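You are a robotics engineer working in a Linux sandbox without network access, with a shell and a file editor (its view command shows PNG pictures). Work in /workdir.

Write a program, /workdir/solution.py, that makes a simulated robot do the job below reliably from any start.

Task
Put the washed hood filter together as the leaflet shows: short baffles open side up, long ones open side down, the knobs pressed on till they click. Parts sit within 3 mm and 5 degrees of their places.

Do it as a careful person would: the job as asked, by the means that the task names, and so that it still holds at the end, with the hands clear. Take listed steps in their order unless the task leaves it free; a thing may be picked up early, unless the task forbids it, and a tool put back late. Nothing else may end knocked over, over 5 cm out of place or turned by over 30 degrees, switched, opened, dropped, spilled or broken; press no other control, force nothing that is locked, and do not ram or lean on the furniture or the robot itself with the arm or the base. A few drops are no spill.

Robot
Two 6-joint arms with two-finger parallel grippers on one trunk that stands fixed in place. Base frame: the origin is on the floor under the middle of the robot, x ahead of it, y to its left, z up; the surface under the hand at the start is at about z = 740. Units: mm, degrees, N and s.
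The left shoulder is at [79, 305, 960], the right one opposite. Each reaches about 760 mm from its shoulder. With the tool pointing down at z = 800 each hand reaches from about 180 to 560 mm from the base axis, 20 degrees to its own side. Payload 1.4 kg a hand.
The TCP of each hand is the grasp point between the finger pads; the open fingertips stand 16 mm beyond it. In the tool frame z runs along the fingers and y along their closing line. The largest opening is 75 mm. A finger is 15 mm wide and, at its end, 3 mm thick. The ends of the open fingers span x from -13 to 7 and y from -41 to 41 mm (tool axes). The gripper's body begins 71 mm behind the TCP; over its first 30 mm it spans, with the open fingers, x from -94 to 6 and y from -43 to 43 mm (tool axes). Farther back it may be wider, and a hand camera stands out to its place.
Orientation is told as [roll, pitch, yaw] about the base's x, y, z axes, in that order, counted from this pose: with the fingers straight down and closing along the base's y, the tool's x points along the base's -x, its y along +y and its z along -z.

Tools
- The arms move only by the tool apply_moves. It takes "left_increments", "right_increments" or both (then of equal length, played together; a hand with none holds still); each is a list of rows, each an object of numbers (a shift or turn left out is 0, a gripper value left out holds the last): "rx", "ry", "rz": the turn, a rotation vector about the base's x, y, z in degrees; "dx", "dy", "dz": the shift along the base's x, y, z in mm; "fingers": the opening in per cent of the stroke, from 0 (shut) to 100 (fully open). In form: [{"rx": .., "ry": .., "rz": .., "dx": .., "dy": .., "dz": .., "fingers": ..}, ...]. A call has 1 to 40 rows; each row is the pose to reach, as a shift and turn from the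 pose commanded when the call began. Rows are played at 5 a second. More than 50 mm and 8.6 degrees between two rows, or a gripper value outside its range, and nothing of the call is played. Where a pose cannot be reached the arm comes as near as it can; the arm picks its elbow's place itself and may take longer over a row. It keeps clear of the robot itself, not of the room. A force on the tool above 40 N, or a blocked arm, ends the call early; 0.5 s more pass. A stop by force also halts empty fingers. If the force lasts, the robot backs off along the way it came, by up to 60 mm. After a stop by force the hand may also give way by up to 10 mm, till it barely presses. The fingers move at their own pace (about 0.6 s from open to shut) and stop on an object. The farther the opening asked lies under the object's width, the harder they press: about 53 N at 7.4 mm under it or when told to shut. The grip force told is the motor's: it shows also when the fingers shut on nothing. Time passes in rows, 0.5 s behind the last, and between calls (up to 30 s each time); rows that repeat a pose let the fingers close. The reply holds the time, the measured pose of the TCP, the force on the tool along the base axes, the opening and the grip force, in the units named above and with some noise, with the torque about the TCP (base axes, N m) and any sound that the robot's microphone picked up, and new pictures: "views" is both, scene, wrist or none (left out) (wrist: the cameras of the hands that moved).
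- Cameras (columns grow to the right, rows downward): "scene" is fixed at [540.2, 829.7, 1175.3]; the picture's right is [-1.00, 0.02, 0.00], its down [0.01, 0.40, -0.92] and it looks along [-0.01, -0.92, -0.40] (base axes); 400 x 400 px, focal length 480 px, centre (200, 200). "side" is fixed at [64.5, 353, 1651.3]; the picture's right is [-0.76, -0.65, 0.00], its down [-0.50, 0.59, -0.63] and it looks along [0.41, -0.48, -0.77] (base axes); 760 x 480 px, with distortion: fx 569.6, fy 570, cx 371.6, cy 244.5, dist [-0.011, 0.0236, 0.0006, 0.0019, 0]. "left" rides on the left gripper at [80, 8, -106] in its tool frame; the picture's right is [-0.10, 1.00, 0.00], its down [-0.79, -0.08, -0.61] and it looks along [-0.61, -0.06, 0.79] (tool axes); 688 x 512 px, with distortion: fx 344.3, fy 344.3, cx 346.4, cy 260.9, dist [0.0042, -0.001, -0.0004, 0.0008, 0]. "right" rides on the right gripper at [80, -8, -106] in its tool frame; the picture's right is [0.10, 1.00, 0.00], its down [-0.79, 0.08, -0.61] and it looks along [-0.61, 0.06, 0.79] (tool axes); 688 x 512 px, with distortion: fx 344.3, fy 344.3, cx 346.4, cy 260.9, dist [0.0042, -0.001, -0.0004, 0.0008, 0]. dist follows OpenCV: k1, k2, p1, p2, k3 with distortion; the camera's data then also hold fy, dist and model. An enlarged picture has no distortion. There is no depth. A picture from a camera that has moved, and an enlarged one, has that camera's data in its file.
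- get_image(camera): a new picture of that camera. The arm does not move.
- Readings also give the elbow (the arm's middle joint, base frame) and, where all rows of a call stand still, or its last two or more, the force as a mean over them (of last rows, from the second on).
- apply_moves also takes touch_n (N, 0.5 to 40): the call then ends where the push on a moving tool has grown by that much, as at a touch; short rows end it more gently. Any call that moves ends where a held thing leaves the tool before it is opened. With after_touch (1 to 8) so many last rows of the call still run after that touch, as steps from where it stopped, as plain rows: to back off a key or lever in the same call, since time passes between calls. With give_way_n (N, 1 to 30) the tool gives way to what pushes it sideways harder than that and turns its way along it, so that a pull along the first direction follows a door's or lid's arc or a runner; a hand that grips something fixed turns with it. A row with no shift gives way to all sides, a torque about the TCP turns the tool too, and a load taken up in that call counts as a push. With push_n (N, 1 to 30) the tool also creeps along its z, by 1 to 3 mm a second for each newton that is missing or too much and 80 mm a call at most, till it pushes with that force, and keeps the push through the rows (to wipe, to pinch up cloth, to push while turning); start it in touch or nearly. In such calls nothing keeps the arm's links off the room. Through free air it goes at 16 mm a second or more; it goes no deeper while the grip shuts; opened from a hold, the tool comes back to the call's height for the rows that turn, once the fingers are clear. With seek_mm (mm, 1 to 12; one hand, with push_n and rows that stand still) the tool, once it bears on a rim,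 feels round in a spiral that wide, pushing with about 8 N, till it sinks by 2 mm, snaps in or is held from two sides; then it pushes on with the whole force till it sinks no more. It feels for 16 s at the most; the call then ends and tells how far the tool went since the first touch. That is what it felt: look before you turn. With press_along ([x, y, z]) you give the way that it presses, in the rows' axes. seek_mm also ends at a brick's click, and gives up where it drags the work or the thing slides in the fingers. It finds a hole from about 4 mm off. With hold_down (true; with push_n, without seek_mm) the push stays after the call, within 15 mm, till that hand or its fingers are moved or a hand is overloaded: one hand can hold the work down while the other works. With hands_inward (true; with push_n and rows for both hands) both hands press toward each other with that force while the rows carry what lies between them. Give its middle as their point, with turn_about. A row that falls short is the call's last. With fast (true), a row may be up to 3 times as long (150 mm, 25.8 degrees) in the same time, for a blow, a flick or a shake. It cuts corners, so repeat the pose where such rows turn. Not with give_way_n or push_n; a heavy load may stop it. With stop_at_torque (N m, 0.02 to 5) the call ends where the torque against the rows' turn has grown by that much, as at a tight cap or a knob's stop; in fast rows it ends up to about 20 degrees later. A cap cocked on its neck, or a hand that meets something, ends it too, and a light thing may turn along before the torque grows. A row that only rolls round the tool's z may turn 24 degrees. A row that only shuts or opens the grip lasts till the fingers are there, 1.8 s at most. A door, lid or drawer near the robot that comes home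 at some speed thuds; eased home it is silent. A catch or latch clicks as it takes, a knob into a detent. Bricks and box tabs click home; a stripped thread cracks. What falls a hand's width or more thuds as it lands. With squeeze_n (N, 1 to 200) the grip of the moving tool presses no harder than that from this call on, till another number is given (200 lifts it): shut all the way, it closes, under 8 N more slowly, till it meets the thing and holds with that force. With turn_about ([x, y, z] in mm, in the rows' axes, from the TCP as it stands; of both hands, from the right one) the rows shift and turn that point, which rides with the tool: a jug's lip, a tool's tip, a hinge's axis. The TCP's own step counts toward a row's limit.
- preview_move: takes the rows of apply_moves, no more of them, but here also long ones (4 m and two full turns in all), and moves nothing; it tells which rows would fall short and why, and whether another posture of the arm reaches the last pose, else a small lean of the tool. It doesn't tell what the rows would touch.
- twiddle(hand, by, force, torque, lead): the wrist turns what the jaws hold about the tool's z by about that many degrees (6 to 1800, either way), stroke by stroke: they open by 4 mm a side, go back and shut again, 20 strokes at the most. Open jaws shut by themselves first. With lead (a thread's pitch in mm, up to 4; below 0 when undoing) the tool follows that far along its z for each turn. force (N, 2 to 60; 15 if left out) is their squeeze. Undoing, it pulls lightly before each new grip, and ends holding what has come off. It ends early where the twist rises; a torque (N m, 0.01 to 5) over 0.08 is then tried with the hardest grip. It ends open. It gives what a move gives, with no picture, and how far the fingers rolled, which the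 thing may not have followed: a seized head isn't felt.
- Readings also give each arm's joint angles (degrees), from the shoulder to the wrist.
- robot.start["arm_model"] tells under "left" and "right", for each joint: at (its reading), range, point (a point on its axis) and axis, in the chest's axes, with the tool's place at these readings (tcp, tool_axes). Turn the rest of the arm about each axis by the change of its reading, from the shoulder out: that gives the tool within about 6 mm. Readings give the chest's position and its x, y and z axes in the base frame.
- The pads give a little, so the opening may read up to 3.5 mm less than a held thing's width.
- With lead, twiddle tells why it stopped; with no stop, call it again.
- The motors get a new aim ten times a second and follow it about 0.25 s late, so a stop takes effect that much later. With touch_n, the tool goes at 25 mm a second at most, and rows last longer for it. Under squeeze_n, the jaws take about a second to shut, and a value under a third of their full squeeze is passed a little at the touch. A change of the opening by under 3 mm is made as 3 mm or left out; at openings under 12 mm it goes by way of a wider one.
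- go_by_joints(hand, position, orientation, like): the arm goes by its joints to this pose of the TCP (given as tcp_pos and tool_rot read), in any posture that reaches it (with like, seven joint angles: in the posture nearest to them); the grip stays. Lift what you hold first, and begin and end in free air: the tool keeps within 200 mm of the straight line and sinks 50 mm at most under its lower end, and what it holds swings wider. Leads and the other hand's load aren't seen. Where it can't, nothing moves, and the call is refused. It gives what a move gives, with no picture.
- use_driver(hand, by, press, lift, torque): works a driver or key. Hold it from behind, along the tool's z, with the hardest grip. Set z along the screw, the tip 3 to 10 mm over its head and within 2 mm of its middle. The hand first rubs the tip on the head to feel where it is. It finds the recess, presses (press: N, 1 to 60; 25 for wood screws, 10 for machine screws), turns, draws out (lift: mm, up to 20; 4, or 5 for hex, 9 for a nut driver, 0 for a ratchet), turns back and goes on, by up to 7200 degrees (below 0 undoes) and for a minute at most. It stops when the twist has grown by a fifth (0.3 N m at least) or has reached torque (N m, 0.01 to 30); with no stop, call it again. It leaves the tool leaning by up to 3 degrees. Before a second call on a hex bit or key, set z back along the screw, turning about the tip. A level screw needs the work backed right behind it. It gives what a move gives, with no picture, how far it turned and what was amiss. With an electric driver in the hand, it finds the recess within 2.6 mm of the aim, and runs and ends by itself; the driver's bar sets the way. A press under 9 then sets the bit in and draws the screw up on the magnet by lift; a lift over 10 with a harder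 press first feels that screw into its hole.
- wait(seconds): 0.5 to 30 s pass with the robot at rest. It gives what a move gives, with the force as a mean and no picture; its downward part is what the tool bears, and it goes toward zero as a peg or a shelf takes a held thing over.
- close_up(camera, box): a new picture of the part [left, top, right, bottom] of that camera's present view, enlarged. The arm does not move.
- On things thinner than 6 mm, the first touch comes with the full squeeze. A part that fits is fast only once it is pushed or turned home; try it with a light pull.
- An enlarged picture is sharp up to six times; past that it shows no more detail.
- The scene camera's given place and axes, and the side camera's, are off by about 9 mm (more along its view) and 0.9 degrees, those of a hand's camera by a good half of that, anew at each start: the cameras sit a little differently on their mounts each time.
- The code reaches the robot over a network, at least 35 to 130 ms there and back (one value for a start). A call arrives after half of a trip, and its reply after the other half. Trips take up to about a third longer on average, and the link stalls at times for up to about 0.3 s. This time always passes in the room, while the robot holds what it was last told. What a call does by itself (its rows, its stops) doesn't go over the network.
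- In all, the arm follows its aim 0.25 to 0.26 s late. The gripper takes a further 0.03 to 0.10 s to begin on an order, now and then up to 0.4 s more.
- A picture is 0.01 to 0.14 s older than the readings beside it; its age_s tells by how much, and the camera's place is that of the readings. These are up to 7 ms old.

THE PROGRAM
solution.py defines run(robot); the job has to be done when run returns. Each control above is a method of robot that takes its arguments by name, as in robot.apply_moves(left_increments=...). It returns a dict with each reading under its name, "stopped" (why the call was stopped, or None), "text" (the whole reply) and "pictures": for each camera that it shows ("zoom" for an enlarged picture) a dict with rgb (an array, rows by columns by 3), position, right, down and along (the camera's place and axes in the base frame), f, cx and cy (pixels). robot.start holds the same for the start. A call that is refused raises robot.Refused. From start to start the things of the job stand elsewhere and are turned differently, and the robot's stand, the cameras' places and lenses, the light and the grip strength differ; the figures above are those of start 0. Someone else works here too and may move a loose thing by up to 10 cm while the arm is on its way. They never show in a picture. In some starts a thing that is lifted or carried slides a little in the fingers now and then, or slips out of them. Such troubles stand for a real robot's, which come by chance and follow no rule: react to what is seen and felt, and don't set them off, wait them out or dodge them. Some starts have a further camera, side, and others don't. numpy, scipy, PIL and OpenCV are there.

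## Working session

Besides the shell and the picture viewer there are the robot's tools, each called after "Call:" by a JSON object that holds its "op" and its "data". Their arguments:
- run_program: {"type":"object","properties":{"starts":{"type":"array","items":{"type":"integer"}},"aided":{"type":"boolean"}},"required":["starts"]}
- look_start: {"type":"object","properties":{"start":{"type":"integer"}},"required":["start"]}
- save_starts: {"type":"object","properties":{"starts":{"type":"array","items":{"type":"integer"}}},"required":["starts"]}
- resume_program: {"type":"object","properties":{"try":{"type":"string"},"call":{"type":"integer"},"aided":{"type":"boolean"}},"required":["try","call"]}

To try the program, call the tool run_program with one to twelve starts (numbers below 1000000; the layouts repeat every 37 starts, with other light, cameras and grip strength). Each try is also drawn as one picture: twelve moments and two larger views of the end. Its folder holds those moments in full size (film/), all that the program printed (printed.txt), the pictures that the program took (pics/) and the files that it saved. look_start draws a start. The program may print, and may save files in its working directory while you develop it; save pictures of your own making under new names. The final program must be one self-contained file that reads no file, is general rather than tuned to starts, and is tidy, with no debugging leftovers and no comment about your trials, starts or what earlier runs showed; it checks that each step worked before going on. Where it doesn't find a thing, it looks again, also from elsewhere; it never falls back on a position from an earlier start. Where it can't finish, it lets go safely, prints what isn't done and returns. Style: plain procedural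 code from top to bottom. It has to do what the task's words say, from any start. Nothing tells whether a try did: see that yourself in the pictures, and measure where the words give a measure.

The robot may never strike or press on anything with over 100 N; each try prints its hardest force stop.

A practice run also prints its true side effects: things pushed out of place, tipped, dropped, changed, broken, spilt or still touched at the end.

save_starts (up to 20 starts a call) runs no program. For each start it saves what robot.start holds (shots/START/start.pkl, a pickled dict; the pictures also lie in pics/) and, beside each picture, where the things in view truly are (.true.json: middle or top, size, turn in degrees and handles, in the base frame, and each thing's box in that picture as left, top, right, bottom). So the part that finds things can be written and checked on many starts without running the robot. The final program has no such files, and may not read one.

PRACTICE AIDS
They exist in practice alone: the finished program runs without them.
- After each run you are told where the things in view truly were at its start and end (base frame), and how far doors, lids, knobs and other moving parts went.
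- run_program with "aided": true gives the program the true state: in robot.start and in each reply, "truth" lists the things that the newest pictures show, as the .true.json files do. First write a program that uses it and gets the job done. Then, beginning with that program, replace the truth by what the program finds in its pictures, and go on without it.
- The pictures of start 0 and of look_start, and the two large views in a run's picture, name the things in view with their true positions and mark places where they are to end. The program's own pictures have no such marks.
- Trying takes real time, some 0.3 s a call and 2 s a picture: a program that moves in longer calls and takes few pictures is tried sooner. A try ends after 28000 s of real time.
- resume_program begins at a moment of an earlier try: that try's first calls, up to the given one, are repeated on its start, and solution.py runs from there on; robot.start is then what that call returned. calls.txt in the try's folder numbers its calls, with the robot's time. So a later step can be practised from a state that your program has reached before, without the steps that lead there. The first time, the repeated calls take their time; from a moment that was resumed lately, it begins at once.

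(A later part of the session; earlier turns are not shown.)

```bash
cd /workdir; cat src/a_geometry.py
```

```text
"""Puts the hood filter together: short baffles, long baffles, clamp bars, knobs.

The hand cameras fit edge models of the frame and the parts. A Kalman filter turns these fits into
the poses of the things and into a correction of each arm's readings. Parts that one arm cannot
carry all the way are set down where the other arm reaches them. Units: mm, degrees, N.
"""
from types import SimpleNamespace as Record

import cv2
import numpy as np
from numpy.linalg import inv, norm
from scipy.spatial import ConvexHull

HANDS = ("left", "right")
SIDE = {"left": 1, "right": -1}
OTHER = {"left": "right", "right": "left"}
REST_Z = 744.0      # things on the trays and on the mat stand at this height
PITCH = 52.06       # from one baffle to the next
STUD_X, STUD_Y = 88.7, 132.2


# ---------------------------------------------------------------- poses

def pose(shift=(0, 0, 0), turn=(0, 0, 0)):
    T = np.eye(4)
    T[:3, :3] = cv2.Rodrigues(np.radians(np.asarray(turn, float)))[0]
    T[:3, 3] = shift
    return T


def spin(x=0, y=0, z=0):
    return pose(turn=(x, y, z))


def twist(d):
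    return pose(d[:3], d[3:])


def turn_of(R):
    return np.degrees(cv2.Rodrigues(np.ascontiguousarray(R[:3, :3]))[0].ravel())


def between(A, B):
    """Shift and turn from A to B, in the axes of A."""
    D = inv(A) @ B
    return np.r_[D[:3, 3], turn_of(D)]


def apply(T, points):
    return np.asarray(points, float) @ T[:3, :3].T + T[:3, 3]


def raised(T, height):
    return pose((0, 0, height)) @ T


def heading(T):
    return np.degrees(np.arctan2(T[1, 0], T[0, 0]))


def leaning(lean):
    """The tool pointing down, its fingers leaning toward +x and closing along y."""
    return spin(y=180 - lean)


# ---------------------------------------------------------------- shapes

def solid(points):
    """A convex body: its corners, its face planes, and its edges with the two face normals."""
    hull = ConvexHull(points)
    eq = hull.equations
    edges = [np.r_[hull.points[np.delete(corners, k)].ravel(), eq[i, :3], eq[j, :3]]
             for i, corners in enumerate(hull.simplices) for k, j in enumerate(hull.neighbors[i])
             if j > i and eq[i, :3] @ eq[j, :3] < 0.99999]
    planes = eq[np.unique(np.round(eq, 4) + 0.0, axis=0, return_index=True)[1]]
    return Record(points=hull.points[hull.vertices], planes=planes, edges=np.array(edges))


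def block(*layers):
    return solid([(x, y, z) for x0, x1, y0, y1, z in layers for x in (x0, x1) for y in (y0, y1)])


def box(x0, x1, y0, y1, z0, z1):
    return block((x0, x1, y0, y1, z0), (x0, x1, y0, y1, z1))


def circle(radius, z):
    a = np.arange(24) * np.pi / 12
    return np.c_[radius * np.cos(a), radius * np.sin(a), np.full(24, z)]


def lathe(T, *rings):
    return solid(apply(T, np.vstack([circle(radius, z) for radius, z in rings])))


def hole(x, radius, z):
    """The edges round the top of a hole."""
    a = circle(radius, z) + (x, 0, 0)
    b = np.roll(a, 1, axis=0)
    return np.c_[a, b, np.tile((0, 0, 1), (24, 1)), ((x, 0, z) - (a + b) / 2) / radius]


def depth_in(solids, points):
    """How deep each point lies in the nearest body; below zero outside."""
    return np.max([-(points @ s.planes[:, :3].T + s.planes[:, 3]).max(1) for s in solids], axis=0)


def shape(solids, step, more_edges=(), shows=lambda points: True):
    """Bodies together with points spread along their outer edges."""
    edges = np.vstack([s.edges for s in solids] + list(more_edges))
    length = norm(edges[:, 3:6] - edges[:, :3], axis=1)
    count = np.ceil(length / step).astype(int)
    part = np.concatenate([(np.arange(n) + 0.5) / n for n in count])[:, None]
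    edges, length, count = (np.repeat(a, count, axis=0) for a in (edges, length, count))
    run, n1, n2 = edges[:, 3:6] - edges[:, :3], edges[:, 6:9], edges[:, 9:]
    points = edges[:, :3] + part * run
    keep = (depth_in(solids, points + 0.2 * n1 - 0.1 * n2) < 0) & (depth_in(solids, points + 0.2 * n2 - 0.1 * n1) < 0)
    keep &= shows(points)
    corners = np.vstack([s.points for s in solids])
    return Record(solids=solids, points=points[keep], along=(run / length[:, None])[keep], n1=n1[keep], n2=n2[keep],
                  weight=np.minimum(1, length / count / (0.7 * step))[keep], corners=corners, high=corners.max(0))


def frame_shape():
    solids = []
    for s in (-1, 1):
        rail = (-79.4, 79.4, s * 121.8, s * 142)
        wall = (s * 97.3, s * 100.5, -122.1, 122.1)
        solids += [block((*rail, 0), (*rail, 14.8), (-79.4, 79.4, s * 123.7, s * 140.3, 18.3)),
                   block((*wall, 0), (*wall, 16), (s * 98, s * 99.8, -122.1, 122.1, 19.2)),
                   box(s * 64.1, s * 98, -122.1, 122.1, 0, 3.5),
                   box(s * 81.3, s * 98, -122.1, 122.1, 1, 7.2)]
        for t in (-1, 1):
            solids += [box(s * 79.4, s * 100.5, t * 122.1, t * 142, 0, 22.7),
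                       lathe(pose((s * STUD_X, t * STUD_Y, 0)), (2.95, 20), (2.95, 37), (1.95, 38))]
        for y in PITCH * np.arange(-1.5, 2):
            tooth = (s * 66.1, s * 81.1, y - 8.2, y + 8.2)
            seat = (s * 81.7, s * 97.5, y - 14.3, y + 14.3)
            solids += [block((*tooth, 1), (*tooth, 11.1), (s * 66.1, s * 81.1, y - 5.4, y + 5.4, 16)),
                       block((*seat, 2), (*seat, 17.1), (s * 82.7, s * 96, y - 11.9, y + 11.9, 21))]
    return shape(solids, 4)


def channel(half, web):
    """A baffle of this half length, its flat side beginning at the height web. A thin wall shows one edge."""
    solids = [box(-half, half, s * 15.5, s * 16.85, 0, 12.85) for s in (-1, 1)]
    solids.append(box(-half, half, -15.5, 15.5, web, web + 1.4))
    return shape(solids, 3, shows=lambda points: np.abs(np.abs(points[:, 1]) - 15.5) > 0.01)


def bar_shape():
    solids = [box(-141, 141, -8.85, 8.85, 0, 5.5),
              lathe(pose((0, 0, 33.5), (0, 90, 0)), (2.8, -41), (2.8, 41))]
    solids += [lathe(pose((x, 0, 0)), (2.8, 4), (2.8, 29.5)) for x in (-45, 45)]
    return shape(solids, 3, [hole(x, 4, 5.5) for x in (-STUD_Y, STUD_Y)])


def finger_solids(width):
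    """The outer ends of the fingers, in the tool's axes."""
    corners = [(6, 0, 16), (-6.5, 0, 16), (6, 1.9, 16), (-6.5, 1.9, 16),
               (6.5, 1.8, -40), (6.5, 15.4, -40), (-54.8, 1.8, -40), (-54.8, 1.9, -40)]
    return [solid([(x, s * (width / 2 + y), z) for x, y, z in corners]) for s in (-1, 1)]


def hand_solids(width):
    """A generous outline of the gripper, in the tool's axes."""
    corners = [(7, 0, 16), (-8, 0, 16), (7, 3, 16), (-8, 3, 16),
               (7, 0, -71), (7, 28, -71), (-94, 0, -71), (-94, 10, -71)]
    fingers = [solid([(x, s * (width / 2 + y), z) for x, y, z in corners]) for s in (-1, 1)]
    return fingers + [box(-94, 8, -55, 55, -105, -60), box(-80, -8, -36, 36, -240, -100)]


# Loose parts have their origin in the middle of their foot and their length along x.
SHAPES = {
    "frame": frame_shape(),
    "short": channel(80, 0),
    "long": channel(95.5, 11.45),
    "bar": bar_shape(),
    "knob": shape([lathe(pose(), (8.75, 0), (8.75, 10.7)),
                   lathe(pose(), (8.75, 9.7), (11, 12), (11, 17.8), (5, 19.8))], 2),
}

# Where the parts belong, in the frame's axes and in the order of the leaflet.
PLACES = {
    "short": [pose((0, k * PITCH, 3.5)) for k in range(-2, 3)],
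    "long": [pose((0, (k + 0.5) * PITCH, 9.6)) for k in range(-2, 2)],
    "bar": [pose((s * STUD_X, 0, 22.7), (0, 0, 90)) for s in (-1, 1)],
    "knob": [pose((s * STUD_X, t * STUD_Y, 28.2)) for s in (-1, 1) for t in (-1, 1)],
}

# The turns by which a fallen part comes to lie on its side or its back.
TIPPED = {
    "frame": [],
    "short": [spin(x=roll) for roll in (-90, 90, 180)],
    "long": [spin(x=roll) for roll in (-90, 90, 180)],
    "bar": [spin(x=roll) for roll in (-102, 102)],
    "knob": [spin(z=yaw) @ spin(y=79) for yaw in range(0, 360, 30)] + [spin(y=180)],
}


def lying(kind, turn):
    """The pose of a part that is turned like this and rests on the origin."""
    corners = apply(turn, SHAPES[kind].corners)
    return pose((*-(corners.min(0) + corners.max(0))[:2] / 2, -corners[:, 2].min())) @ turn


# ---------------------------------------------------------------- the arms

LINKS = np.array([(0, 0, 0), (20, 0, 0), (0, 0, 264), (245, 0, 60), (74, 0, 0), (0, 0, 0)], float)
AXES = np.array([(0, 0, 1), (0, 1, 0), (0, 1, 0), (0, 1, 0), (0, 0, 1), (1, 0, 0)], float)
FLANGE = pose((166.4, 0, -44), (0, 90, 0))
FOREARM, FOREARM_BEND = np.hypot(245, 60), np.degrees(np.arctan2(245, 60))
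LOWEST = np.array([-140, -88, 16 - FOREARM_BEND, -88, -88, -118])
HIGHEST = np.array([140, 118, 85, 88, 88, 118])
MASSES = [(1.4, (0, 0, 132)), (1.0, (122, 0, 30)), (0.45, (37, 0, 0)), (0.4, (35, 0, 0)), (0.8, (70, 0, 0))]
FRICTION = np.array([0.1, 0.38, 0.15, 0.1, 0.17, 0.16])   # a joint trails its command by this much
STIFFNESS = np.radians([80, 80, 80, 40, 10, 10])          # N m for each degree that it trails


def shoulder(hand):
    return np.array([60, 300 * SIDE[hand], 960.0])


def links(hand, q):
    frames = [pose(shoulder(hand))]
    for link, axis, angle in zip(LINKS, AXES, q):
        frames.append(frames[-1] @ pose(link, axis * angle))
    return frames[1:]


def forward(hand, q):
    return links(hand, q)[-1] @ FLANGE


def joints_for(hand, T, straightest=np.cos(np.radians(16))):
    """The joint angles for a tool pose. Out of reach, the arm stretches toward it as far as it may."""
    wrist = T @ inv(FLANGE)
    x, y, z = wrist[:3, 3] - shoulder(hand)
    base = np.arctan2(y, x)
    R = spin(z=-np.degrees(base)) @ wrist
    pitch = np.arctan2(-R[2, 0], R[0, 0])
    out, up = np.hypot(x, y) - 20 - 74 * np.cos(pitch), z + 74 * np.sin(pitch)
    bend = np.arccos(np.clip((out ** 2 + up ** 2 - 264 ** 2 - FOREARM ** 2) / (528 * FOREARM), -1, straightest))
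    upper = np.arctan2(out, up) - np.arctan2(FOREARM * np.sin(bend), 264 + FOREARM * np.cos(bend))
    elbow = bend - np.radians(FOREARM_BEND)
    return np.degrees([base, upper, elbow, pitch - upper - elbow,
                       np.arcsin(np.clip(R[1, 0], -1, 1)), np.arctan2(-R[1, 2], R[1, 1])])


def gravity_torques(hand, q):
    frames = links(hand, q)
    torques, mass, moment = np.zeros(6), 0, np.zeros(3)
    for j in range(5, 0, -1):
        kg, centre = MASSES[j - 1]
        mass, moment = mass + kg, moment + kg * apply(frames[j], centre)
        arm, axis = moment - mass * frames[j][:3, 3], frames[j][:3, :3] @ AXES[j]
        torques[j] = 0.0098 * (axis[1] * arm[0] - axis[0] * arm[1])
    return torques


def yielding(hand, q, force):
    """How far the soft joints give way while the tool exerts this force."""
    tip = forward(hand, q)[:3, 3]
    torques = [np.cross(tip - T[:3, 3], force) @ T[:3, :3] @ axis for T, axis in zip(links(hand, q), AXES)]
    return np.array(torques) / 1000 / STIFFNESS


def read_tool(reply, hand):
    roll, pitch, yaw = reply[hand + "_tool_rot"]
    return pose(reply[hand + "_tcp_pos"], (0, 0, yaw)) @ spin(y=pitch) @ spin(x=roll) @ leaning(0)
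```

```bash
cd /workdir; cat src/b_vision.py
```

```text
# ---------------------------------------------------------------- fitting shapes to a picture

def shot_of(picture):
    """A hand's picture without its distortion, its colours balanced on the grey of the gripper."""
    up = np.array([picture[axis][2] for axis in ("right", "down", "along")])
    f, centre = picture["f"], np.array([picture["cx"], picture["cy"]]) - 0.5
    lens = [np.array([[f, 0, centre[0]], [0, fy, centre[1]], [0, 0, 1]]) for fy in (picture.get("fy", f), f)]
    maps = cv2.initUndistortRectifyMap(lens[0], np.array(picture.get("dist", [0] * 5), float), None, lens[1],
                                       picture["rgb"].shape[1::-1], cv2.CV_32F)
    rgb = cv2.remap(picture["rgb"], *maps, cv2.INTER_CUBIC, borderMode=cv2.BORDER_REPLICATE)
    cast = np.median(rgb[476:510, 220:450], axis=(0, 1)) + 1
    rgb = np.float32(rgb * (cast.mean() / cast))
    tone = cv2.GaussianBlur(np.log(rgb + 25), (0, 0), 0.7)
    return Record(rgb=rgb, f=f, centre=centre, size=np.array(rgb.shape[1::-1]), up=up, tone=tone,
                  grey=np.clip((0.44 - np.ptp(tone, axis=2)) / 0.2, 0.02, 1), explained=np.zeros_like(tone[..., 0]))


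def pixels(shot, points):
    return shot.centre + shot.f * points[:, :2] / np.maximum(points[:, 2:], 1)


def in_picture(shot, points):
    u = pixels(shot, points)
    return (points[:, 2] > 15) & (u > 3).all(1) & (u < shot.size - 4).all(1)


def behind(solids, T, points, grow):
    """Which points the bodies at T hide; T and the points are in the camera's axes."""
    back = inv(T)
    rays, hidden = points @ back[:3, :3].T, np.zeros(len(points), bool)
    for s in solids:
        slope = s.planes[:, :3] @ rays.T + 1e-9
        t = -(s.planes @ back[:, 3] - grow)[:, None] / slope
        hidden |= np.where(slope < 0, t, 0).max(0, initial=0) < np.where(slope > 0, t, 1).min(0, initial=1)
    return hidden


def visible(shot, form, T, screens):
    """The edge points that show. Screens are (bodies, pose, margin) that may stand before them."""
    points, rays = apply(T, form.points), form.points - inv(T)[:3, 3]
    front1, front2 = np.sum(rays * form.n1, 1) < 0, np.sum(rays * form.n2, 1) < 0
    crease = front1 & (np.sum(form.n1 * form.n2, 1) < 0.9)
    index = np.flatnonzero(((front1 != front2) | crease) & in_picture(shot, points))
    for solids, place, grow in list(screens) + [(form.solids, T, -0.15)]:
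        index = index[~behind(solids, place, points[index], grow)]
    return index


def edges_of(shot, form, T, index, prior):
    """Where these edge points lie in the picture, and how they move across the edge with the pose."""
    points, along = apply(T, form.points[index]), form.along[index] @ T[:3, :3].T
    depth = points[:, 2:]
    tangent = along[:, :2] - points[:, :2] * along[:, 2:] / depth
    length = norm(tangent, axis=1, keepdims=True) + 1e-9
    tangent /= length
    normal = tangent[:, ::-1] * (-1, 1)
    slope = (np.c_[normal, -np.sum(normal * points[:, :2], 1)[:, None] / depth] * shot.f / depth) @ T[:3, :3]
    J = np.c_[slope, np.radians(np.cross(form.points[index], slope))]
    n1, n2, up = form.n1[index], form.n2[index], shot.up @ T[:3, :3]
    upper, lower = np.where((n1 @ up > n2 @ up)[:, None], [n1, n2], [n2, n1])
    on_top = upper @ up > 0.5
    inward = on_top * np.sign(np.sum(slope * (upper * np.sum(n1 * n2, 1, keepdims=True) - lower), 1))
    weight = form.weight[index] * np.where(on_top, 1, 0.6) * np.minimum(1, length * shot.f / depth)[:, 0]
    leverage = weight * np.sum(J @ inv((J.T * weight) @ J + 30 * inv(prior)) * J, 1)
    return Record(at=pixels(shot, points), tangent=tangent, normal=normal, J=J, weight=weight,
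                  inward=inward[:, None], share=(weight / weight.sum() + leverage / leverage.sum()) / 2)


def contrast(shot, edges, reach):
    """The strength of the picture's edges, every half pixel across each of the shape's edges.

    Also how much each counts: half if it is explained otherwise, and at a top face as far as that side is grey.
    """
    def sample(image, across, along):
        u = (edges.at + along * edges.tangent)[:, None] + across[..., None] * edges.normal[:, None]
        return cv2.remap(image, np.float32(u), None, cv2.INTER_LINEAR, borderMode=cv2.BORDER_REPLICATE)

    across = np.arange(-reach - 0.5, reach + 0.6, 0.5)
    tone = sum(sample(shot.tone, across, k) for k in range(-2, 3)) / 5
    grey = np.where(edges.inward, sample(shot.grey, across[1:-1] + 2 * edges.inward, 0), 1)
    return norm(tone[:, 2:] - tone[:, :-2], axis=2), grey * (1 - sample(shot.explained, across[1:-1], 0) / 2)


def rough_fit(shot, form, T, prior, screens, seed):
    """The best of many poses drawn round T."""
    random = np.random.default_rng(seed)
    edges = edges_of(shot, form, T, random.permutation(visible(shot, form, T, screens))[:500], prior)
    spread = np.sqrt(np.sum(edges.J @ prior * edges.J, 1))
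    reach = int(np.clip(3 * np.percentile(spread, 95), 8, 60))
    strength, grey = contrast(shot, edges, reach)
    strength = np.float32(grey * strength / (strength + 0.08))
    tries = random.normal(size=(4000, 6)) @ np.linalg.cholesky(prior).T
    for blur in np.geomspace(reach / 6, 0.8, 7):
        ridge = cv2.GaussianBlur(strength, (0, 1), 2 * blur) - cv2.GaussianBlur(strength, (0, 1), 8 * blur)
        ridge[:, [0, -1]] = 0
        column = np.clip(np.rint(2 * (tries @ edges.J.T + reach)), 0, 4 * reach).astype(int)
        score = ridge[np.arange(len(ridge)), column] @ edges.share
        score = score / max(score.max(), 1e-6) - 0.01 * np.sum(tries @ inv(prior) * tries, 1)
        best = tries[np.argsort(-score)[:50]]
        near = inv((edges.J.T * edges.share) @ edges.J / (0.6 * blur) ** 2 + 4 * inv(prior))
        tries = np.vstack([best, np.repeat(best, 20, 0) + random.normal(size=(1000, 6)) @ np.linalg.cholesky(near).T])
    return T @ twist(best[0])


def fine_fit(shot, form, T, expected, prior, screens):
    """Draws the shape's edges onto the picture's. Gives the pose, a score, and the pose's covariance."""
    for reach, widths in ((6, np.geomspace(3, 1.2, 8)), (4, (1.2, 1, 0.8, 0.7, 0.6, 0.6))):
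        index = visible(shot, form, T, screens)
        if len(index) < 12:
            return Record(pose=T, score=0, covariance=prior)
        edges = edges_of(shot, form, T, index, prior)
        strength, grey = contrast(shot, edges, reach)
        a, b, c = strength[:, :-2], strength[:, 1:-1], strength[:, 2:]
        vertex = np.clip(0.5 * (a - c) / np.minimum(a - 2 * b + c, -1e-9), -0.5, 0.5)
        offset = 0.5 * (np.arange(1, 4 * reach) + vertex) - reach
        clear = np.maximum(b - 0.012, 0) * ((b > a) & (b >= c))
        clear = grey[:, 1:-1] * clear / (clear + 0.04)
        step, gone = np.zeros(6), between(expected, T)
        for width in widths:
            miss = offset - (edges.J @ step)[:, None]
            match = clear * np.exp(-0.5 * (miss / width) ** 2)
            total = match.sum(1) + 1e-9
            weighted = edges.J.T * edges.weight * total / (total + 0.25) / (2 * width) ** 2
            covariance = inv(weighted @ edges.J + inv(prior))
            step += covariance @ (weighted @ (np.sum(match * miss, 1) / total) - inv(prior) @ (step + gone))
        T = T @ twist(step)
    match = (clear * np.exp(-0.5 * miss ** 2)).max(1)
    return Record(pose=T, score=match @ edges.share, covariance=covariance)


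def fit(shot, form, T, prior, screens=()):
    if len(visible(shot, form, T, screens)) < 12:
        return Record(pose=T, score=0, covariance=prior)
    starts = [T] + [rough_fit(shot, form, T, prior, screens, seed) for seed in range(2)]
    fits = [fine_fit(shot, form, start, T, 4 * prior, screens) for start in starts]
    return max(fits, key=lambda f: f.score - 0.006 * between(T, f.pose) @ inv(prior) @ between(T, f.pose))


def camera_mount(reply, hand):
    """Where the camera sits on the tool, measured from the fingertips in its own picture."""
    picture = reply["pictures"][hand]
    left, _, right = np.linalg.svd(np.c_[picture["right"], picture["down"], picture["along"]])
    camera = pose(picture["position"])
    camera[:3, :3] = left @ right
    tips = shape(finger_solids(reply[hand + "_width"]), 2)
    tips.weight *= np.clip((tips.points[:, 2] + 30) / 30, 1e-3, 1)
    shot, T = shot_of(picture), inv(camera) @ read_tool(reply, hand)
    shot.up = T[:3, 2]
    return inv(fit(shot, tips, T, np.diag(np.square([4, 4, 5, 0.08, 0.08, 0.08]))).pose)


# ---------------------------------------------------------------- spotting things by their colour

CELL = 2.5
GRID = np.stack(np.meshgrid(np.arange(170, 830, CELL), np.arange(-650, 700, CELL), indexing="ij"), -1)
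SHOWS_AT = {"frame": 14, "short": 7, "long": 12.8, "bar": 5.5, "knob": 14}   # height of the face seen from above

def zones(kind, x, y):
    """The parts of a thing's outline seen from above: those on it and those round it."""
    x, y, (length, width, _) = np.abs(x), np.abs(y), SHAPES[kind].high
    if kind == "knob":
        return [np.hypot(x, y) < 9], [np.abs(np.hypot(x, y) - 22) < 4]
    if kind == "frame":
        return ([(np.abs(x - 83) < 13) & (y < 125), (np.abs(y - 132) < 7) & (x < 90)],
                [(np.abs(x - 116) < 8) & (y < 140), (np.abs(y - 157) < 8) & (x < 100)])
    on = y < width - 3
    return ([on & (x < length - 3), on & (np.abs(x - length + 9) < 6)],
            [(np.abs(y - width - 9) < 4) & (x < length), on & (np.abs(x - length - 9) < 6)])


def stencil(kind, yaw):
    half = int(norm(SHAPES[kind].high[:2]) / CELL) + 10
    x, y = np.mgrid[-half:half + 1, -half:half + 1] * CELL
    c, s = np.cos(np.radians(yaw)), np.sin(np.radians(yaw))
    on, around = zones(kind, c * x + s * y, c * y - s * x)
    return [np.float32(sum(z / z.sum() for z in group) / len(group) / 2) for group in (on, around)]


def from_above(shot, eye, height, screens):
    """The picture laid onto a level plane: how metallic and how dark each cell is, zero where unseen."""
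    points = apply(inv(eye), np.c_[GRID.reshape(-1, 2), np.full(GRID.size // 2, height)])
    seen = in_picture(shot, points) & (norm(points, axis=1) < 2.2 * (eye[2, 3] - height))
    for solids, place, grow in screens:
        seen[seen] = ~behind(solids, place, points[seen], grow)
    u = pixels(shot, points).reshape(GRID.shape).astype(np.float32)
    rgb = cv2.remap(cv2.GaussianBlur(shot.rgb, (0, 0), 1), u, None, cv2.INTER_LINEAR) + np.float32(1)
    seen, light = seen.reshape(GRID.shape[:2]), rgb.max(2)
    dark = np.clip((0.55 - light / (np.median(light[seen]) if seen.any() else 255)) / 0.1, -1, 1)
    metal = np.minimum(np.clip((rgb.min(2) / light - 0.75) / 0.06, -1, 1), -dark)
    return np.float32(metal * seen), np.float32(dark * seen), np.float32(seen)


def spot(shot, eye, kind, screens, least, unseen=0):
    """Level poses at which the picture shows something like this kind of thing, each with a score.

    Up to a third of the outline that is out of sight counts as unseen: 1 for it, -1 against it.
    """
    def under(layer, weights):
        return cv2.filter2D(layer, -1, weights, borderType=cv2.BORDER_CONSTANT)

    metal, dark, seen = from_above(shot, eye, REST_Z + SHOWS_AT[kind], screens)
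    yaws = [0] if kind == "knob" else np.arange(-90, 90, 2 if kind == "bar" else 4)
    scores = []
    for yaw in yaws:
        on, around = stencil(kind, yaw)
        inside = under(np.maximum(dark, np.minimum(metal, 0)) if kind == "knob" else metal, on)
        score = inside - under(dark if kind == "knob" else metal, around)
        if unseen:
            score += unseen * np.minimum(1 - under(seen, on + around), 0.33)
        scores.append(score * (inside > 0.15))
    best, which, found = np.max(scores, 0), np.argmax(scores, 0), []
    while best.max() > least and len(found) < 8:
        cell = np.unravel_index(best.argmax(), best.shape)
        T = pose((*GRID[cell], REST_Z), (0, 0, yaws[which[cell]]))
        found.append((best[cell], T))
        best[(np.abs((GRID - GRID[cell]) @ T[:2, :2]) < SHAPES[kind].high[:2] + 12).all(2)] = 0
    return found


# ---------------------------------------------------------------- what is known, and how well

# An arm's error: its base's pose, its joints' zeros, their sag and play under weight, and its tool's pose.
ARM_SPREAD = np.r_[4, 4, 4, 0.6, 0.6, 0.6, [1.5] * 6, [0.15] * 6, [0.2] * 6, 3, 3, 3, 1.5, 1.5, 1.5]
ARM_DRIFT = np.r_[[0] * 24, 0.5, 0.5, 0.5, 0.1, 0.1, 0.1]    # what 200 mm of travel add to it
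ARM_RATTLE = 0.12 * (np.arange(30) == 6)                     # no weight takes up the first joint's play
ON_TRAY = (15, 15, 0.3, 0.2, 0.1, 6)
SLID = np.array([7, 1, 4, 2, 8, 1])                          # how far a part may slide in the fingers


def begin(robot):
    kinds = ["frame"] + [kind for kind, places in PLACES.items() for _ in places]
    things = [Record(kind=kind, form=SHAPES[kind], pose=None, home=None, holder=None, place=None,
                     lost=True, fast=False, match=np.inf, slot=np.arange(6) + 60 + 6 * i) for i, kind in enumerate(kinds)]
    arms = {hand: Record(slot=np.arange(30) + 30 * i, mount=camera_mount(robot.start, hand), clarity=0.6,
                         command=joints_for(hand, read_tool(robot.start, hand)), slack=0, trim=0,
                         last_look=read_tool(robot.start, hand)) for i, hand in enumerate(HANDS)}
    spread = np.r_[ARM_SPREAD, ARM_SPREAD, np.ones(6 * len(things))]
    return Record(robot=robot, reply=robot.start, heard="", arms=arms, things=things, frame=things[0],
                  state=np.zeros(len(spread)), covariance=np.diag(spread ** 2))


def joints(job, hand):
    return joints_for(hand, read_tool(job.reply, hand), straightest=1)


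def tool(job, hand, q=None, state=None):
    """The true pose of the tool at these readings of the joints."""
    q = joints(job, hand) if q is None else q
    base, zero, sag, play, tip = (job.state if state is None else state)[job.arms[hand].slot].reshape(5, 6)
    root, torques = pose(shoulder(hand)), gravity_torques(hand, q)
    q = q + zero + sag * torques + play * np.tanh(torques / 0.1)
    return root @ twist(base) @ inv(root) @ forward(hand, q) @ twist(tip)


def aim(job, hand, T):
    """The readings of the joints at which the tool truly is at T."""
    q = joints_for(hand, T)
    for _ in range(2):
        q = joints_for(hand, forward(hand, q) @ inv(tool(job, hand, q)) @ T)
    return q


def camera(job, hand, state=None):
    return tool(job, hand, state=state) @ job.arms[hand].mount


def where(job, thing, state=None):
    """A thing's pose in the base frame. Its own pose is kept in the axes of its holder: a hand or the frame."""
    own = thing.pose if state is None else thing.pose @ twist(state[thing.slot])
    if thing.holder == "frame":
        return where(job, job.frame, state) @ own
    return tool(job, thing.holder, state=state) @ own if thing.holder else own


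def suppose(job, thing, T, spread, holder=None):
    """Forgets what was known about a thing's pose and starts anew from T."""
    thing.pose, thing.holder, thing.lost = T, holder, False
    job.covariance[thing.slot] = job.covariance[:, thing.slot] = 0
    doubt(job, thing, spread)


def doubt(job, thing, spread):
    job.covariance[thing.slot, thing.slot] += np.square(spread) * (1, 1, 1, 1, 1, thing.kind != "knob") + 1e-3


def lose(job, thing):
    """Keeps only the pose at which a thing was last believed to be."""
    thing.pose, thing.holder, thing.place, thing.lost = where(job, thing), None, None, True


def known(job):
    return [thing for thing in job.things if not (thing.lost or thing.holder == "frame" and job.frame.lost)]


def middle(T, thing):
    return apply(T, (0, 0, thing.form.high[2] / 2))


def covers(job, thing, point, margin=8):
    """Whether a point lies over or under a thing that stands upright."""
    T = where(job, thing)
    return bool((np.abs(apply(inv(T), (*point[:2], T[2, 3]))[:2]) < thing.form.high[:2] + margin).all())


def listen(job, reply):
    job.heard += "".join(line for line in reply["text"].splitlines() if line.startswith("heard"))
    return reply


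def photo(job, hand):
    arm, now = job.arms[hand], read_tool(job.reply, hand)
    travel = min(norm(between(arm.last_look, now) * (1, 1, 1, 3, 3, 3)) / 200 + 0.05, 2)
    job.covariance[arm.slot, arm.slot] += travel * ARM_DRIFT ** 2 + ARM_RATTLE ** 2
    arm.last_look = now
    shot = shot_of(listen(job, job.robot.get_image(camera=hand))["pictures"][hand])
    shot.hand = hand
    return shot


def screens_in(job, shot, things, grow=0.7):
    back = inv(camera(job, shot.hand))
    return ([(hand_solids(job.reply[hand + "_width"]), back @ tool(job, hand), 1.5) for hand in HANDS]
            + [(thing.form.solids, back @ where(job, thing), grow) for thing in things])


def track(job, shot, thing, found=None, leeway=30):
    """Looks for a thing where it is expected, at most about leeway beside that, and learns from the fit."""
    def view(state):
        return inv(camera(job, shot.hand, state)) @ where(job, thing, state)

    arm = job.arms[shot.hand]
    expected, J = view(job.state), np.zeros((6, len(job.state)))
    for i in {*thing.slot, *job.frame.slot, *arm.slot, *job.arms.get(thing.holder, arm).slot}:
        J[:, i] = between(expected, view(job.state + 0.01 * (np.arange(len(job.state)) == i))) / 0.01
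    ray = np.r_[inv(expected)[:3, 3], 0, 0, 0]
    blur = np.diag(np.square([0.15, 0.15, 0.15, 0.1, 0.1, 0.1]))
    blur += np.outer(ray, ray) * (0.002 if thing is job.frame else 0.005) ** 2
    spread = J @ job.covariance @ J.T
    if found is None:
        beside = np.diag([1, 1, 1, 0, 0, 1.5]) - np.outer(ray, ray) / (ray @ ray)
        screens = screens_in(job, shot, [other for other in known(job) if other is not thing])
        found = fit(shot, thing.form, expected, inv(inv(spread + 4 * blur) + beside / leeway ** 2), screens)
        if thing.holder in HANDS and found.score < 0.85 * arm.clarity:
            slid = fit(shot, thing.form, expected, spread + np.diag(SLID ** 2), screens)
            if slid.score > max(found.score + 0.08, 0.7 * arm.clarity):
                doubt(job, thing, SLID)
                return track(job, shot, thing, slid)
    surprise, total = between(expected, found.pose), spread + found.covariance + blur
    if found.score < 0.62 * arm.clarity or surprise @ inv(total) @ surprise > 45:
        return False
    if thing is job.frame:
        arm.clarity += 0.2 * (found.score + 0.04 - arm.clarity)
    gain = job.covariance @ J.T @ inv(total)
    job.state += gain @ surprise
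    job.covariance -= gain @ total @ gain.T
    for other in job.things:
        if other.pose is not None:
            other.pose = other.pose @ twist(job.state[other.slot])
        job.state[other.slot] = 0
    return True


def find_frame(job, shot):
    """Enters the frame if the picture shows it. The camera may still be tilted some degrees from its reading."""
    frame, screens, spots = job.frame, screens_in(job, shot, []), []
    for tilt in (-6, -3, 0, 3, 6):
        eye = camera(job, shot.hand) @ spin(x=tilt)
        spots += [(score, inv(eye) @ T, T) for score, T in spot(shot, eye, "frame", screens, 0.4)]
    inside = [thing for thing in job.things if thing.holder == "frame"]
    prior = np.diag(np.square([10, 10, 12, 3, 3, 3]))
    for _, seen_at, T in sorted(spots, key=lambda s: -s[0])[:6]:
        if frame.pose is not None and T[:3, 0] @ frame.pose[:3, 0] < 0:
            seen_at, T = seen_at @ spin(z=180), T @ spin(z=180)
        found = Record(pose=seen_at)
        for spread in (prior, prior / 9):
            contents = [(thing.form.solids, found.pose @ thing.pose, 0.7) for thing in inside]
            found = fit(shot, frame.form, found.pose, spread, screens + contents)
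        if found.score > 0.68 * job.arms[shot.hand].clarity:
            suppose(job, frame, T, (40, 40, 0.3, 0.2, 0.1, 8) if frame.pose is None else (40, 40, 2, 1, 1, 8))
            frame.lost = not track(job, shot, frame, found)
            if not frame.lost:
                return


def enter_parts(job, shot):
    """Enters the parts that the picture shows on their trays. Where two kinds fit, the better match stays."""
    eye, screens, spots = camera(job, shot.hand), screens_in(job, shot, []), []
    for kind in PLACES:
        least, unseen = {"bar": (0.68, 0.5), "knob": (0.7, 0)}.get(kind, (0.76, -1))
        spots += [(score, kind, T) for score, T in spot(shot, eye, kind, screens, least, unseen)]
    for score, kind, T in sorted(spots, key=lambda s: -s[0]):
        there = [thing for thing in known(job) if covers(job, thing, T[:3, 3])]
        new = next((thing for thing in job.things if thing.kind == kind and thing.pose is None), None)
        if there and there[0].kind == kind:
            there[0].match = max(there[0].match, score)
            track(job, shot, there[0])
        elif new and all(other.match < score for other in there):
            for other in there:
                other.lost = True
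            suppose(job, new, T, ON_TRAY)
            new.match, fits = score, track(job, shot, new, leeway=3)
            for other in there:
                other.lost = False
            for mistaken in there if fits else [new]:
                mistaken.pose, mistaken.lost = None, True


def mark_explained(job, shot):
    """Marks in the picture where the edges of the known things lie."""
    for thing in known(job):
        T = inv(camera(job, shot.hand)) @ where(job, thing)
        index = visible(shot, thing.form, T, screens_in(job, shot, [other for other in known(job) if other is not thing]))
        u = np.rint(pixels(shot, apply(T, thing.form.points[index]))).astype(int)
        shot.explained[u[:, 1], u[:, 0]] = 1
    shot.explained = cv2.dilate(shot.explained, np.ones((5, 5)))


def stray_edges(job, shot):
    """Level poses along the longest unexplained straight edges that lie over the known things."""
    eye, found = camera(job, shot.hand), []
    lines = cv2.createLineSegmentDetector().detect(np.uint8(np.clip(shot.rgb.min(2), 0, 255)))[0]
    for ends in () if lines is None else lines.reshape(-1, 2, 2):
        rays = np.c_[(ends - shot.centre) / shot.f, (1, 1)] @ eye[:3, :3].T
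        a, b = eye[:3, 3] + rays * (REST_Z + 28 - eye[2, 3]) / np.minimum(rays[:, 2:], -0.01)
        u = np.clip(np.linspace(*ends, 30), 0, shot.size - 1).astype(int)
        length = norm(b - a) * (1 - shot.explained[u[:, 1], u[:, 0]].mean())
        if length > 30 and any(covers(job, thing, (a + b) / 2) for thing in known(job)):
            if not any(behind(*screen[:2], apply(inv(eye), [(a + b) / 2]), 4)[0] for screen in screens_in(job, shot, [])):
                found.append((length, pose((a + b) / 2 - (0, 0, 11), (0, 0, np.degrees(np.arctan2(*(b - a)[1::-1]))))))
    return [T for _, T in sorted(found, key=lambda f: -f[0])]


def guesses_for(job, shot, thing):
    """Poses near which a lost part may lie, each with its spread: on the table, or on top of other things."""
    eye, kind, turns = camera(job, shot.hand), thing.kind, [pose()] + TIPPED[thing.kind]
    others = [other for other in known(job) if kind != "knob" or other.kind == "knob"]
    spots = [T for _, T in spot(shot, eye, kind, screens_in(job, shot, others, 4), 0.6, 0.5)[:4]]
    if kind == "knob":
        spots += [pose((eye - T)[:3, 3] * 19 / (eye - T)[2, 3]) @ T for T in spots if covers(job, job.frame, T[:3, 3], 20)]
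        return [(T @ lying(kind, turn), (5, 5, 5, 12, 8, 0.1)) for T in spots for turn in turns]
    guesses = [(T @ lying(kind, turn), (8, 5, 5, 8, 3, 3)) for T in spots for turn in turns]
    guesses += [(T, (8, 5, 5, 8, 3, 3)) for T in [thing.pose] + [job.frame.pose @ place for place in PLACES[kind]]]
    return guesses + [(T @ pose((0, side * thing.form.high[1], 0)) @ lying(kind, turn), (20, 7, 8, 12, 5, 2))
                      for T in stray_edges(job, shot)[:4] for side in (-0.8, 0.8) for turn in turns]


def find_again(job, shot, thing):
    """Enters a lost part if the picture shows it, lying in any way, among what is not otherwise explained."""
    def merit(found):
        T = eye @ found.pose
        taken = any(norm(middle(T, thing) - middle(where(job, other), other)) < 14 for other in known(job) if other is not job.frame)
        sunk = max(0, REST_Z - 2 - apply(T, thing.form.corners)[:, 2].min())
        shown = len(visible(shot, thing.form, found.pose, screens)) / (len(visible(shot, thing.form, found.pose, [])) + 1)
        return found.score * min(1, shown / 0.6) - 0.06 * (T[2, 2] < 0.7) - 0.03 * sunk - taken

    eye, screens = camera(job, shot.hand), screens_in(job, shot, known(job))
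    mark_explained(job, shot)
    fits = [fit(shot, thing.form, inv(eye) @ T, np.diag(np.square(spread)), screens) for T, spread in guesses_for(job, shot, thing)]
    found = max(fits, key=merit, default=None)
    if found and merit(found) > 0.72 * job.arms[shot.hand].clarity:
        suppose(job, thing, eye @ found.pose, (5, 5, 5, 5, 5, 5))
        track(job, shot, thing, found)
```

```bash
cd /workdir; cat src/c_motion.py
```

```text
# ---------------------------------------------------------------- moving

BODY = hand_solids(75)[2:] + [solid(apply(pose((86, 0, -114), (0, -37, 0)), box(-14, 14, -22, 22, -14, 14).points))]
BODY_POINTS = np.vstack([s.points for s in BODY])
BALLS = np.array([(0, 0, -15, 45), (-45, 0, -80, 65), (-44, 0, -160, 55), (-44, 0, -230, 50), (80, 0, -110, 40)])
TIP_POINTS = np.array([(x, y, 16) for x in (-6.5, 6.5) for y in (-20, 20)])


def row_for(start, T, opening):
    names = ("dx", "dy", "dz", "rx", "ry", "rz")
    row = dict(zip(names, map(float, np.r_[T[:3, 3] - start[:3, 3], turn_of(T @ inv(start))])))
    return row if opening is None else dict(row, fingers=opening / 0.75)


def send(job, hand, rows):
    job.reply = listen(job, job.robot.apply_moves(**{hand + "_increments": rows}))
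    if job.reply["stopped"]:
        job.arms[hand].command, job.arms[hand].slack = joints(job, hand), 0
    return not job.reply["stopped"]


def move(job, hand, poses, opening=None, force=None):
    """Goes through these true poses. False if it was stopped.

    Each joint's command leads it by its friction (slack) and by what else it was last seen to trail (trim).
    With a force, the command lies so far beyond the poses that the tool exerts that force on what it touches.
    """
    arm = job.arms[hand]
    if force is None:
        arm.trim = np.clip(arm.command - arm.slack - joints(job, hand), -1.8, 1.8)
    path = [arm.command - arm.slack - arm.trim]
    for T in poses:
        q = aim(job, hand, T)
        q = np.clip(q if force is None else q + yielding(hand, q, force), LOWEST, HIGHEST)
        way = [forward(hand, p) for p in np.linspace(path[-1], q, 5)]
        steps = np.array([between(A, B) for A, B in zip(way, way[1:])])
        count = 4 * max(norm(steps[:, :3], axis=1).max() / 32, norm(steps[:, 3:], axis=1).max() / 5.8)
        path += list(np.linspace(path[-1], q, int(count) + 2)[1:])
    for first in range(1, len(path), 40):
        start, rows = forward(hand, arm.command), []
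        for before, q in zip(path[first - 1:], path[first:first + 40]):
            arm.slack = np.clip(arm.slack + 4 * (q - before), -FRICTION, FRICTION)
            arm.command = q + arm.slack + arm.trim
            rows.append(row_for(start, forward(hand, arm.command), opening))
        if not send(job, hand, rows):
            return False
    return True


def bear_down(job, hand, newtons):
    """Presses straight down where the tool is; with no newtons, takes all pressure off."""
    move(job, hand, [tool(job, hand)], force=(0, 0, -newtons))


def straight(A, B, step=10):
    d = between(A, B)
    count = int(norm(d[:3]) / step) + 1
    return [A @ twist(d * (i + 1) / count) for i in range(count)]


def settle(job, hand, T, tolerance, tries=4):
    """Moves straight to T and corrects until the readings agree. False if it was stopped."""
    for _ in range(tries):
        off = between(T, tool(job, hand))
        size = norm(off * (1, 1, 1, 1.5, 1.5, 1.5))
        if size < tolerance:
            break
        if not move(job, hand, straight(tool(job, hand), T @ twist(off * min(0.4, 0.7 / size)))):
            return False
    return True


def set_fingers(job, hand, opening):
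    send(job, hand, [{"fingers": opening / 0.75}] * 2)


def held_by(job, hand):
    return next((thing for thing in known(job) if thing.holder == hand), None)


def drawn_back(T, distance):
    return T @ pose((0, 0, -distance))


def at_safe_height(job, hand, T):
    """T, raised until the hand and its load pass over the frame and all that stands on it."""
    thing, points = held_by(job, hand), [BODY_POINTS, TIP_POINTS]
    if thing:
        points.append(apply(thing.pose, thing.form.corners))
    safe = REST_Z + 60 + 22 * any(other.kind == "bar" and other.holder == "frame" for other in job.things)
    return raised(T, max(0, safe - apply(T, np.vstack(points))[:, 2].min()))


def travel(job, hand, T, opening=None):
    """Goes up, over everything on the table, and down to T. There, in free air, the trim begins anew."""
    arm, start = job.arms[hand], tool(job, hand)
    over = [at_safe_height(job, hand, P) for P in (start, T)]
    way = [at_safe_height(job, hand, tool(job, hand, q)) for q in np.linspace(*(aim(job, hand, P) for P in over), 5)]
    move(job, hand, straight(start, over[0], 25) + way + straight(over[1], T, 20), opening)
    arm.command, arm.trim = joints(job, hand) + arm.slack, 0


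def park(job, hand):
    T = pose((300, 380 * SIDE[hand], 930)) @ leaning(10)
    if norm(between(tool(job, hand), T)) > 90:
        travel(job, hand, T)


# ---------------------------------------------------------------- choosing poses

def clearance(q):
    return np.minimum(q - LOWEST, HIGHEST - q)


def strain(job, hand, T):
    """How near a pose takes an arm to the ends of its joints; infinite beyond them."""
    if clearance(joints_for(hand, T)).min() < -6:
        return np.inf
    margin = clearance(aim(job, hand, T))
    return np.sum((12 / margin) ** 2) if margin.min() > 2.5 else np.inf


def within_reach(job, thing, T):
    """The pose T of a held part, tilted as little as need be for the arm to reach it, and no lower."""
    for lean in sorted(range(-14, 15), key=abs):
        P = pose(T[:3, 3], lean * job.frame.pose[:3, 1]) @ pose(-T[:3, 3]) @ T
        P = raised(P, apply(T, thing.form.corners)[:, 2].min() - apply(P, thing.form.corners)[:, 2].min())
        if clearance(aim(job, thing.holder, P @ inv(thing.pose))).min() > 0.5:
            return P
    return T


def tool_for(job, thing, T):
    return within_reach(job, thing, T) @ inv(thing.pose)


def obstacles(job, but, T):
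    """Points on the other things near T."""
    points = np.vstack([apply(where(job, thing), thing.form.points) for thing in known(job) if thing is not but])
    distance = norm(points - T[:3, 3], axis=1)
    return np.vstack([points[:1], points[::2][distance[::2] < 90], points[::5][distance[::5] < 260]])


def crowding(T, points, fingers):
    """A price for how close the gripper at T comes to the table and to these points."""
    local = apply(inv(T), points)
    room = min(apply(T, BODY_POINTS)[:, 2].min() - REST_Z - 6, -depth_in(BODY, local).max())
    return (np.inf if room < 3 else (6 / room) ** 2) + 6 * np.clip(depth_in(fingers, local).max() + 1, 0, 5)


def gap(A, B):
    """About how far apart two grippers are."""
    a, b = apply(A, BALLS[:, :3]), apply(B, BALLS[:, :3])
    return (norm(a[:, None] - b, axis=2) - BALLS[:, 3] - BALLS[:, 3:]).min()


def view_pose(job, hand, point, distance, facing=0.3):
    """A pose from which the hand's camera sees the point clear of the fingers and of the other hand.

    The hand faces straight ahead (0), away from its shoulder (1), or in between.
    """
    x, y, _ = point - shoulder(hand)
    options, other = [], tool(job, OTHER[hand])
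    for lean in range(-20, 45, 5):
        for more in (0, 40, 80, 130):
            for share in (facing, 1):
                T = spin(z=share * np.degrees(np.arctan2(y, x))) @ leaning(lean)
                T[:3, 3] = point - apply(T @ job.arms[hand].mount, (distance + more) * np.array([0, -0.29, 0.96]))
                T = at_safe_height(job, hand, T)
                price = min(strain(job, hand, T), 99 - lean) + (lean + 20) / 30 + more / 20 + 3 * share
                options.append((price + max(0, 45 - gap(T, other)), T))
    return min(options, key=lambda option: option[0])[1]


PICK_GAP = {"short": 20.5, "long": 17, "bar": 22, "knob": 20}   # how much wider than a part the fingers come down
FREE_GAP = {"short": 11.5, "long": 8, "bar": 14, "knob": 14}    # and how much wider they open to let go


def tip_depth(lean):
    """How far the fingers' lowest corner lies under the TCP."""
    return 16 * np.cos(np.radians(lean)) + 6.5 * np.abs(np.sin(np.radians(lean)))


def pinch(price, width, point, roll, lean, depth):
    """A grasp, in a part's axes, whose fingertips reach this deep beyond the point."""
    return Record(price=price, width=width, pose=drawn_back(pose(point, (roll, 0, 0)) @ leaning(lean), 16 - depth))


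def grasps(kind):
    """The ways to hold a part that lies the right way up."""
    if kind == "knob":
        return [pinch(0.03 * abs(lean - 20), 22, (0, 0, 14), 0, lean, 9) for lean in (10, 20, 30, 38, 44, 49, 54)]
    if kind == "bar":
        return [pinch((roll / 50) ** 2 + abs(lean - 10) / 25 + abs(x) / 15, 5.6, (x, 0, 33.5), roll, lean, 9)
                for roll in (-60, -52, -42, -28, 0, 28, 42, 52, 60) for lean in (-20, -5, 10, 25) for x in (-20, 0, 20)]
    sides = [(1.4, -16.2), (1.4, 16.2)] if kind == "short" else [(33.7, 0)]
    return [pinch(abs(lean - 15) / 30 + abs(x + 25) / 30, width,
                  (x - 11 * np.sin(np.radians(lean)), y, 4 + tip_depth(lean)), 0, lean, 16)
            for lean in (0, 10, 20, 28, 35, 40) for x in (0, -25, -40, -50) for width, y in sides]


def righting_grasps(kind):
    """The ways to hold a part that lies on its side or its back."""
    if kind == "knob":
        return [pinch(1 - depth / 6, 21, (0, 0, 12), 0, lean, depth) for lean in range(-165, 181, 15) for depth in (3, 6)]
    if kind == "bar":
        sides = [(5.5, 0, 2.75, roll, 2) for roll in (-90, 90)]
    else:
        sides = [(12.85, 0, 6.4, roll, 0) for roll in (-90, 90)]
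        sides += [(33.7, 0, 7, 180, 0)] if kind == "short" else [(1.4, y, 7, 180, 0) for y in (-16.2, 16.2)]
    return [pinch(abs(lean) / 30, width, (0, y, z), roll, lean, depth)
            for width, y, z, roll, depth in sides for lean in (-15, 0, 15, 30)]


def likenesses(kind):
    """The turns that leave a part looking the same."""
    return [spin(z=angle) for angle in range(0, 360, 15 if kind == "knob" else 180)]


def reaches(job, hand, thing, T, options, spare):
    """For each grasp: the price of holding the part at T, and the best way round for it."""
    points, result = obstacles(job, thing, T), []
    floor = min(REST_Z, apply(T, thing.form.corners)[:, 2].min()) + 1
    swept = {width: [solid(np.vstack([a.points, b.points])) for a, b in zip(finger_solids(width), finger_solids(width + spare))]
             for width in {grasp.width for grasp in options}}
    for grasp in options:
        best, fingers = (np.inf, T), swept[grasp.width]
        tips = np.vstack([finger.points for finger in fingers])
        for turned in (T @ S for S in likenesses(thing.kind)):
            hold = turned @ grasp.pose
            price = strain(job, hand, hold) if apply(hold, tips)[:, 2].min() > floor else np.inf
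            if price < best[0]:
                price = max(price, strain(job, hand, raised(hold, 45))) + crowding(hold, points, fingers)
                best = min(best, (price, turned), key=lambda option: option[0])
        result.append(best)
    return result


def carry_plan(hand, start, options, picks, drops, extra=0):
    """The cheapest grasp with which a hand takes a part at start and sets it down. Extra is paid on top."""
    prices = [grasp.price + pick[0] + drop[0] for grasp, pick, drop in zip(options, picks, drops)]
    i = int(np.argmin(prices))
    return Record(price=prices[i] + extra, hand=hand, width=options[i].width, hold=options[i].pose,
                  grasp=inv(start) @ picks[i][1] @ options[i].pose, start=picks[i][1], goal=drops[i][1])


def rests(job, thing, place):
    """Free spots where one hand can leave a part for the other."""
    if thing.kind in ("short", "long"):
        spots = [job.frame.pose @ P for P in PLACES[thing.kind] if P is not place and abs(P[1, 3]) < 90]
        others = [other for other in known(job) if other.kind == thing.kind]
    else:
        spots = [bar.home @ pose((x, 0, 0)) for bar in job.things if bar.kind == "bar"
                 for x in ((-60, 0, 60) if thing.kind == "knob" else (0,))]
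        others = [other for other in known(job) if other is not job.frame]
    return [T for T in spots if not any(covers(job, other, T[:3, 3]) for other in others if other is not thing)]


def route(job, thing, start, place):
    """The first leg of the cheapest way from start to the place, priced as a whole."""
    options, narrow = grasps(thing.kind), FREE_GAP[thing.kind]
    picks = {hand: reaches(job, hand, thing, start, options, PICK_GAP[thing.kind] - 4) for hand in HANDS}
    drops = {hand: reaches(job, hand, thing, job.frame.pose @ place, options, narrow) for hand in HANDS}
    plans = [carry_plan(hand, start, options, picks[hand], drops[hand]) for hand in HANDS]
    if min(plan.price for plan in plans) > 5:
        for rest in rests(job, thing, place):
            stops = {hand: reaches(job, hand, thing, rest, options, narrow) for hand in HANDS}
            onward = min(carry_plan(hand, rest, options, stops[hand], drops[hand]).price for hand in HANDS)
            plans += [carry_plan(hand, start, options, picks[hand], stops[hand], 2 + onward) for hand in HANDS]
    return min(plans, key=lambda plan: plan.price)


def righting_plan(job, thing):
    """The cheapest way to set a tipped part down so that it falls upright, or else onto its side."""
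    kind, start = thing.kind, where(job, thing)
    options = righting_grasps(kind)
    if kind == "knob":
        turns = [(0, pose())] + [(6, turn) for turn in TIPPED[kind][:-1:2] if start[2, 2] < -0.7]
    else:
        rolls = (100, 115) if start[2, 2] < -0.7 else (15, 30, 45)
        turns = [(roll / 20, spin(x=side * roll)) for roll in rolls for side in (-1, 1)]
    centre = middle(start, thing)
    spots = [(3, pose((*centre[:2], REST_Z), (0, 0, heading(start))))] * (not covers(job, job.frame, centre, 30))
    spots += [(0, other.home) for other in job.things if other.kind == kind
              and not any(covers(job, t, other.home[:3, 3]) for t in known(job) if t is not thing)]
    plans = []
    for hand in HANDS:
        picks = reaches(job, hand, thing, start, options, FREE_GAP[kind])
        usable = [i for i, pick in enumerate(picks) if pick[0] < np.inf] or [0]
        held, picks = [options[i] for i in usable], [picks[i] for i in usable]
        for price, T in spots:
            for more, turn in turns:
                drops = reaches(job, hand, thing, raised(T, 1) @ lying(kind, turn), held, FREE_GAP[kind] / 2)
                plans.append(carry_plan(hand, start, held, picks, drops, price + more))
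    return min(plans, key=lambda plan: plan.price)


def hook_plan(job, thing, start, wall, opening):
    """The cheapest way to reach with the tips of the open fingers behind a wall that lies across start."""
    points, hooks = obstacles(job, thing, start), []
    for hand in HANDS:
        for lean in (20, 30, 36, 42, 46):
            T = start @ pose((wall + 6 + 8 * np.tan(np.radians(lean)), 0, 5)) @ leaning(lean) @ pose((-6.5, 0, -16))
            hooks.append(Record(price=strain(job, hand, T) + crowding(T, points, finger_solids(opening)) + lean / 40,
                                hand=hand, grasp=inv(where(job, thing)) @ T, opening=opening))
    return min(hooks, key=lambda hook: hook.price)


def drag_plan(job, thing, place):
    """The cheapest way to draw a far baffle nearer and bring it to the place from there."""
    start = max((thing.pose @ spin(z=90) @ S for S in likenesses(thing.kind)), key=lambda T: T[0, 0])
    plan = hook_plan(job, thing, start, -15.5 if thing.kind == "short" else 17, 72)
    pulls = [-distance * np.r_[start[:2, 0], 0] for distance in (40, 70, 100, 130)]
    prices = [route(job, thing, pose(pull) @ thing.pose, place).price + norm(pull) / 60 for pull in pulls]
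    plan.price, plan.pull = min(plan.price, 50) + min(prices) + 2, pulls[int(np.argmin(prices))]
    return plan


def frame_drag_plan(job):
    """How to draw the frame a little nearer, by its teeth, where the arms do not reach every stud."""
    def hardest(T):
        return max(min(strain(job, hand, T @ place @ S @ grasp.pose) for hand in HANDS
                       for S in likenesses("knob") for grasp in grasps("knob")[:-1]) for place in PLACES["knob"])

    start = max((job.frame.pose @ S for S in likenesses("frame")), key=lambda T: T[0, 0])
    plan = hook_plan(job, job.frame, start, -66.1, PITCH - 3)
    drawn = norm((job.frame.pose - job.frame.home)[:2, 3])
    distance = min((d for d in (0, 10, 20, 30) if d == 0 or d + drawn < 31),
                   key=lambda d: min(hardest(start @ pose((5 - d, 0, 0))), 100 - d) + (d + 5 * (d > 0)) / 5)
    plan.pull = -distance * np.r_[start[:2, 0], 0]
    return plan
```

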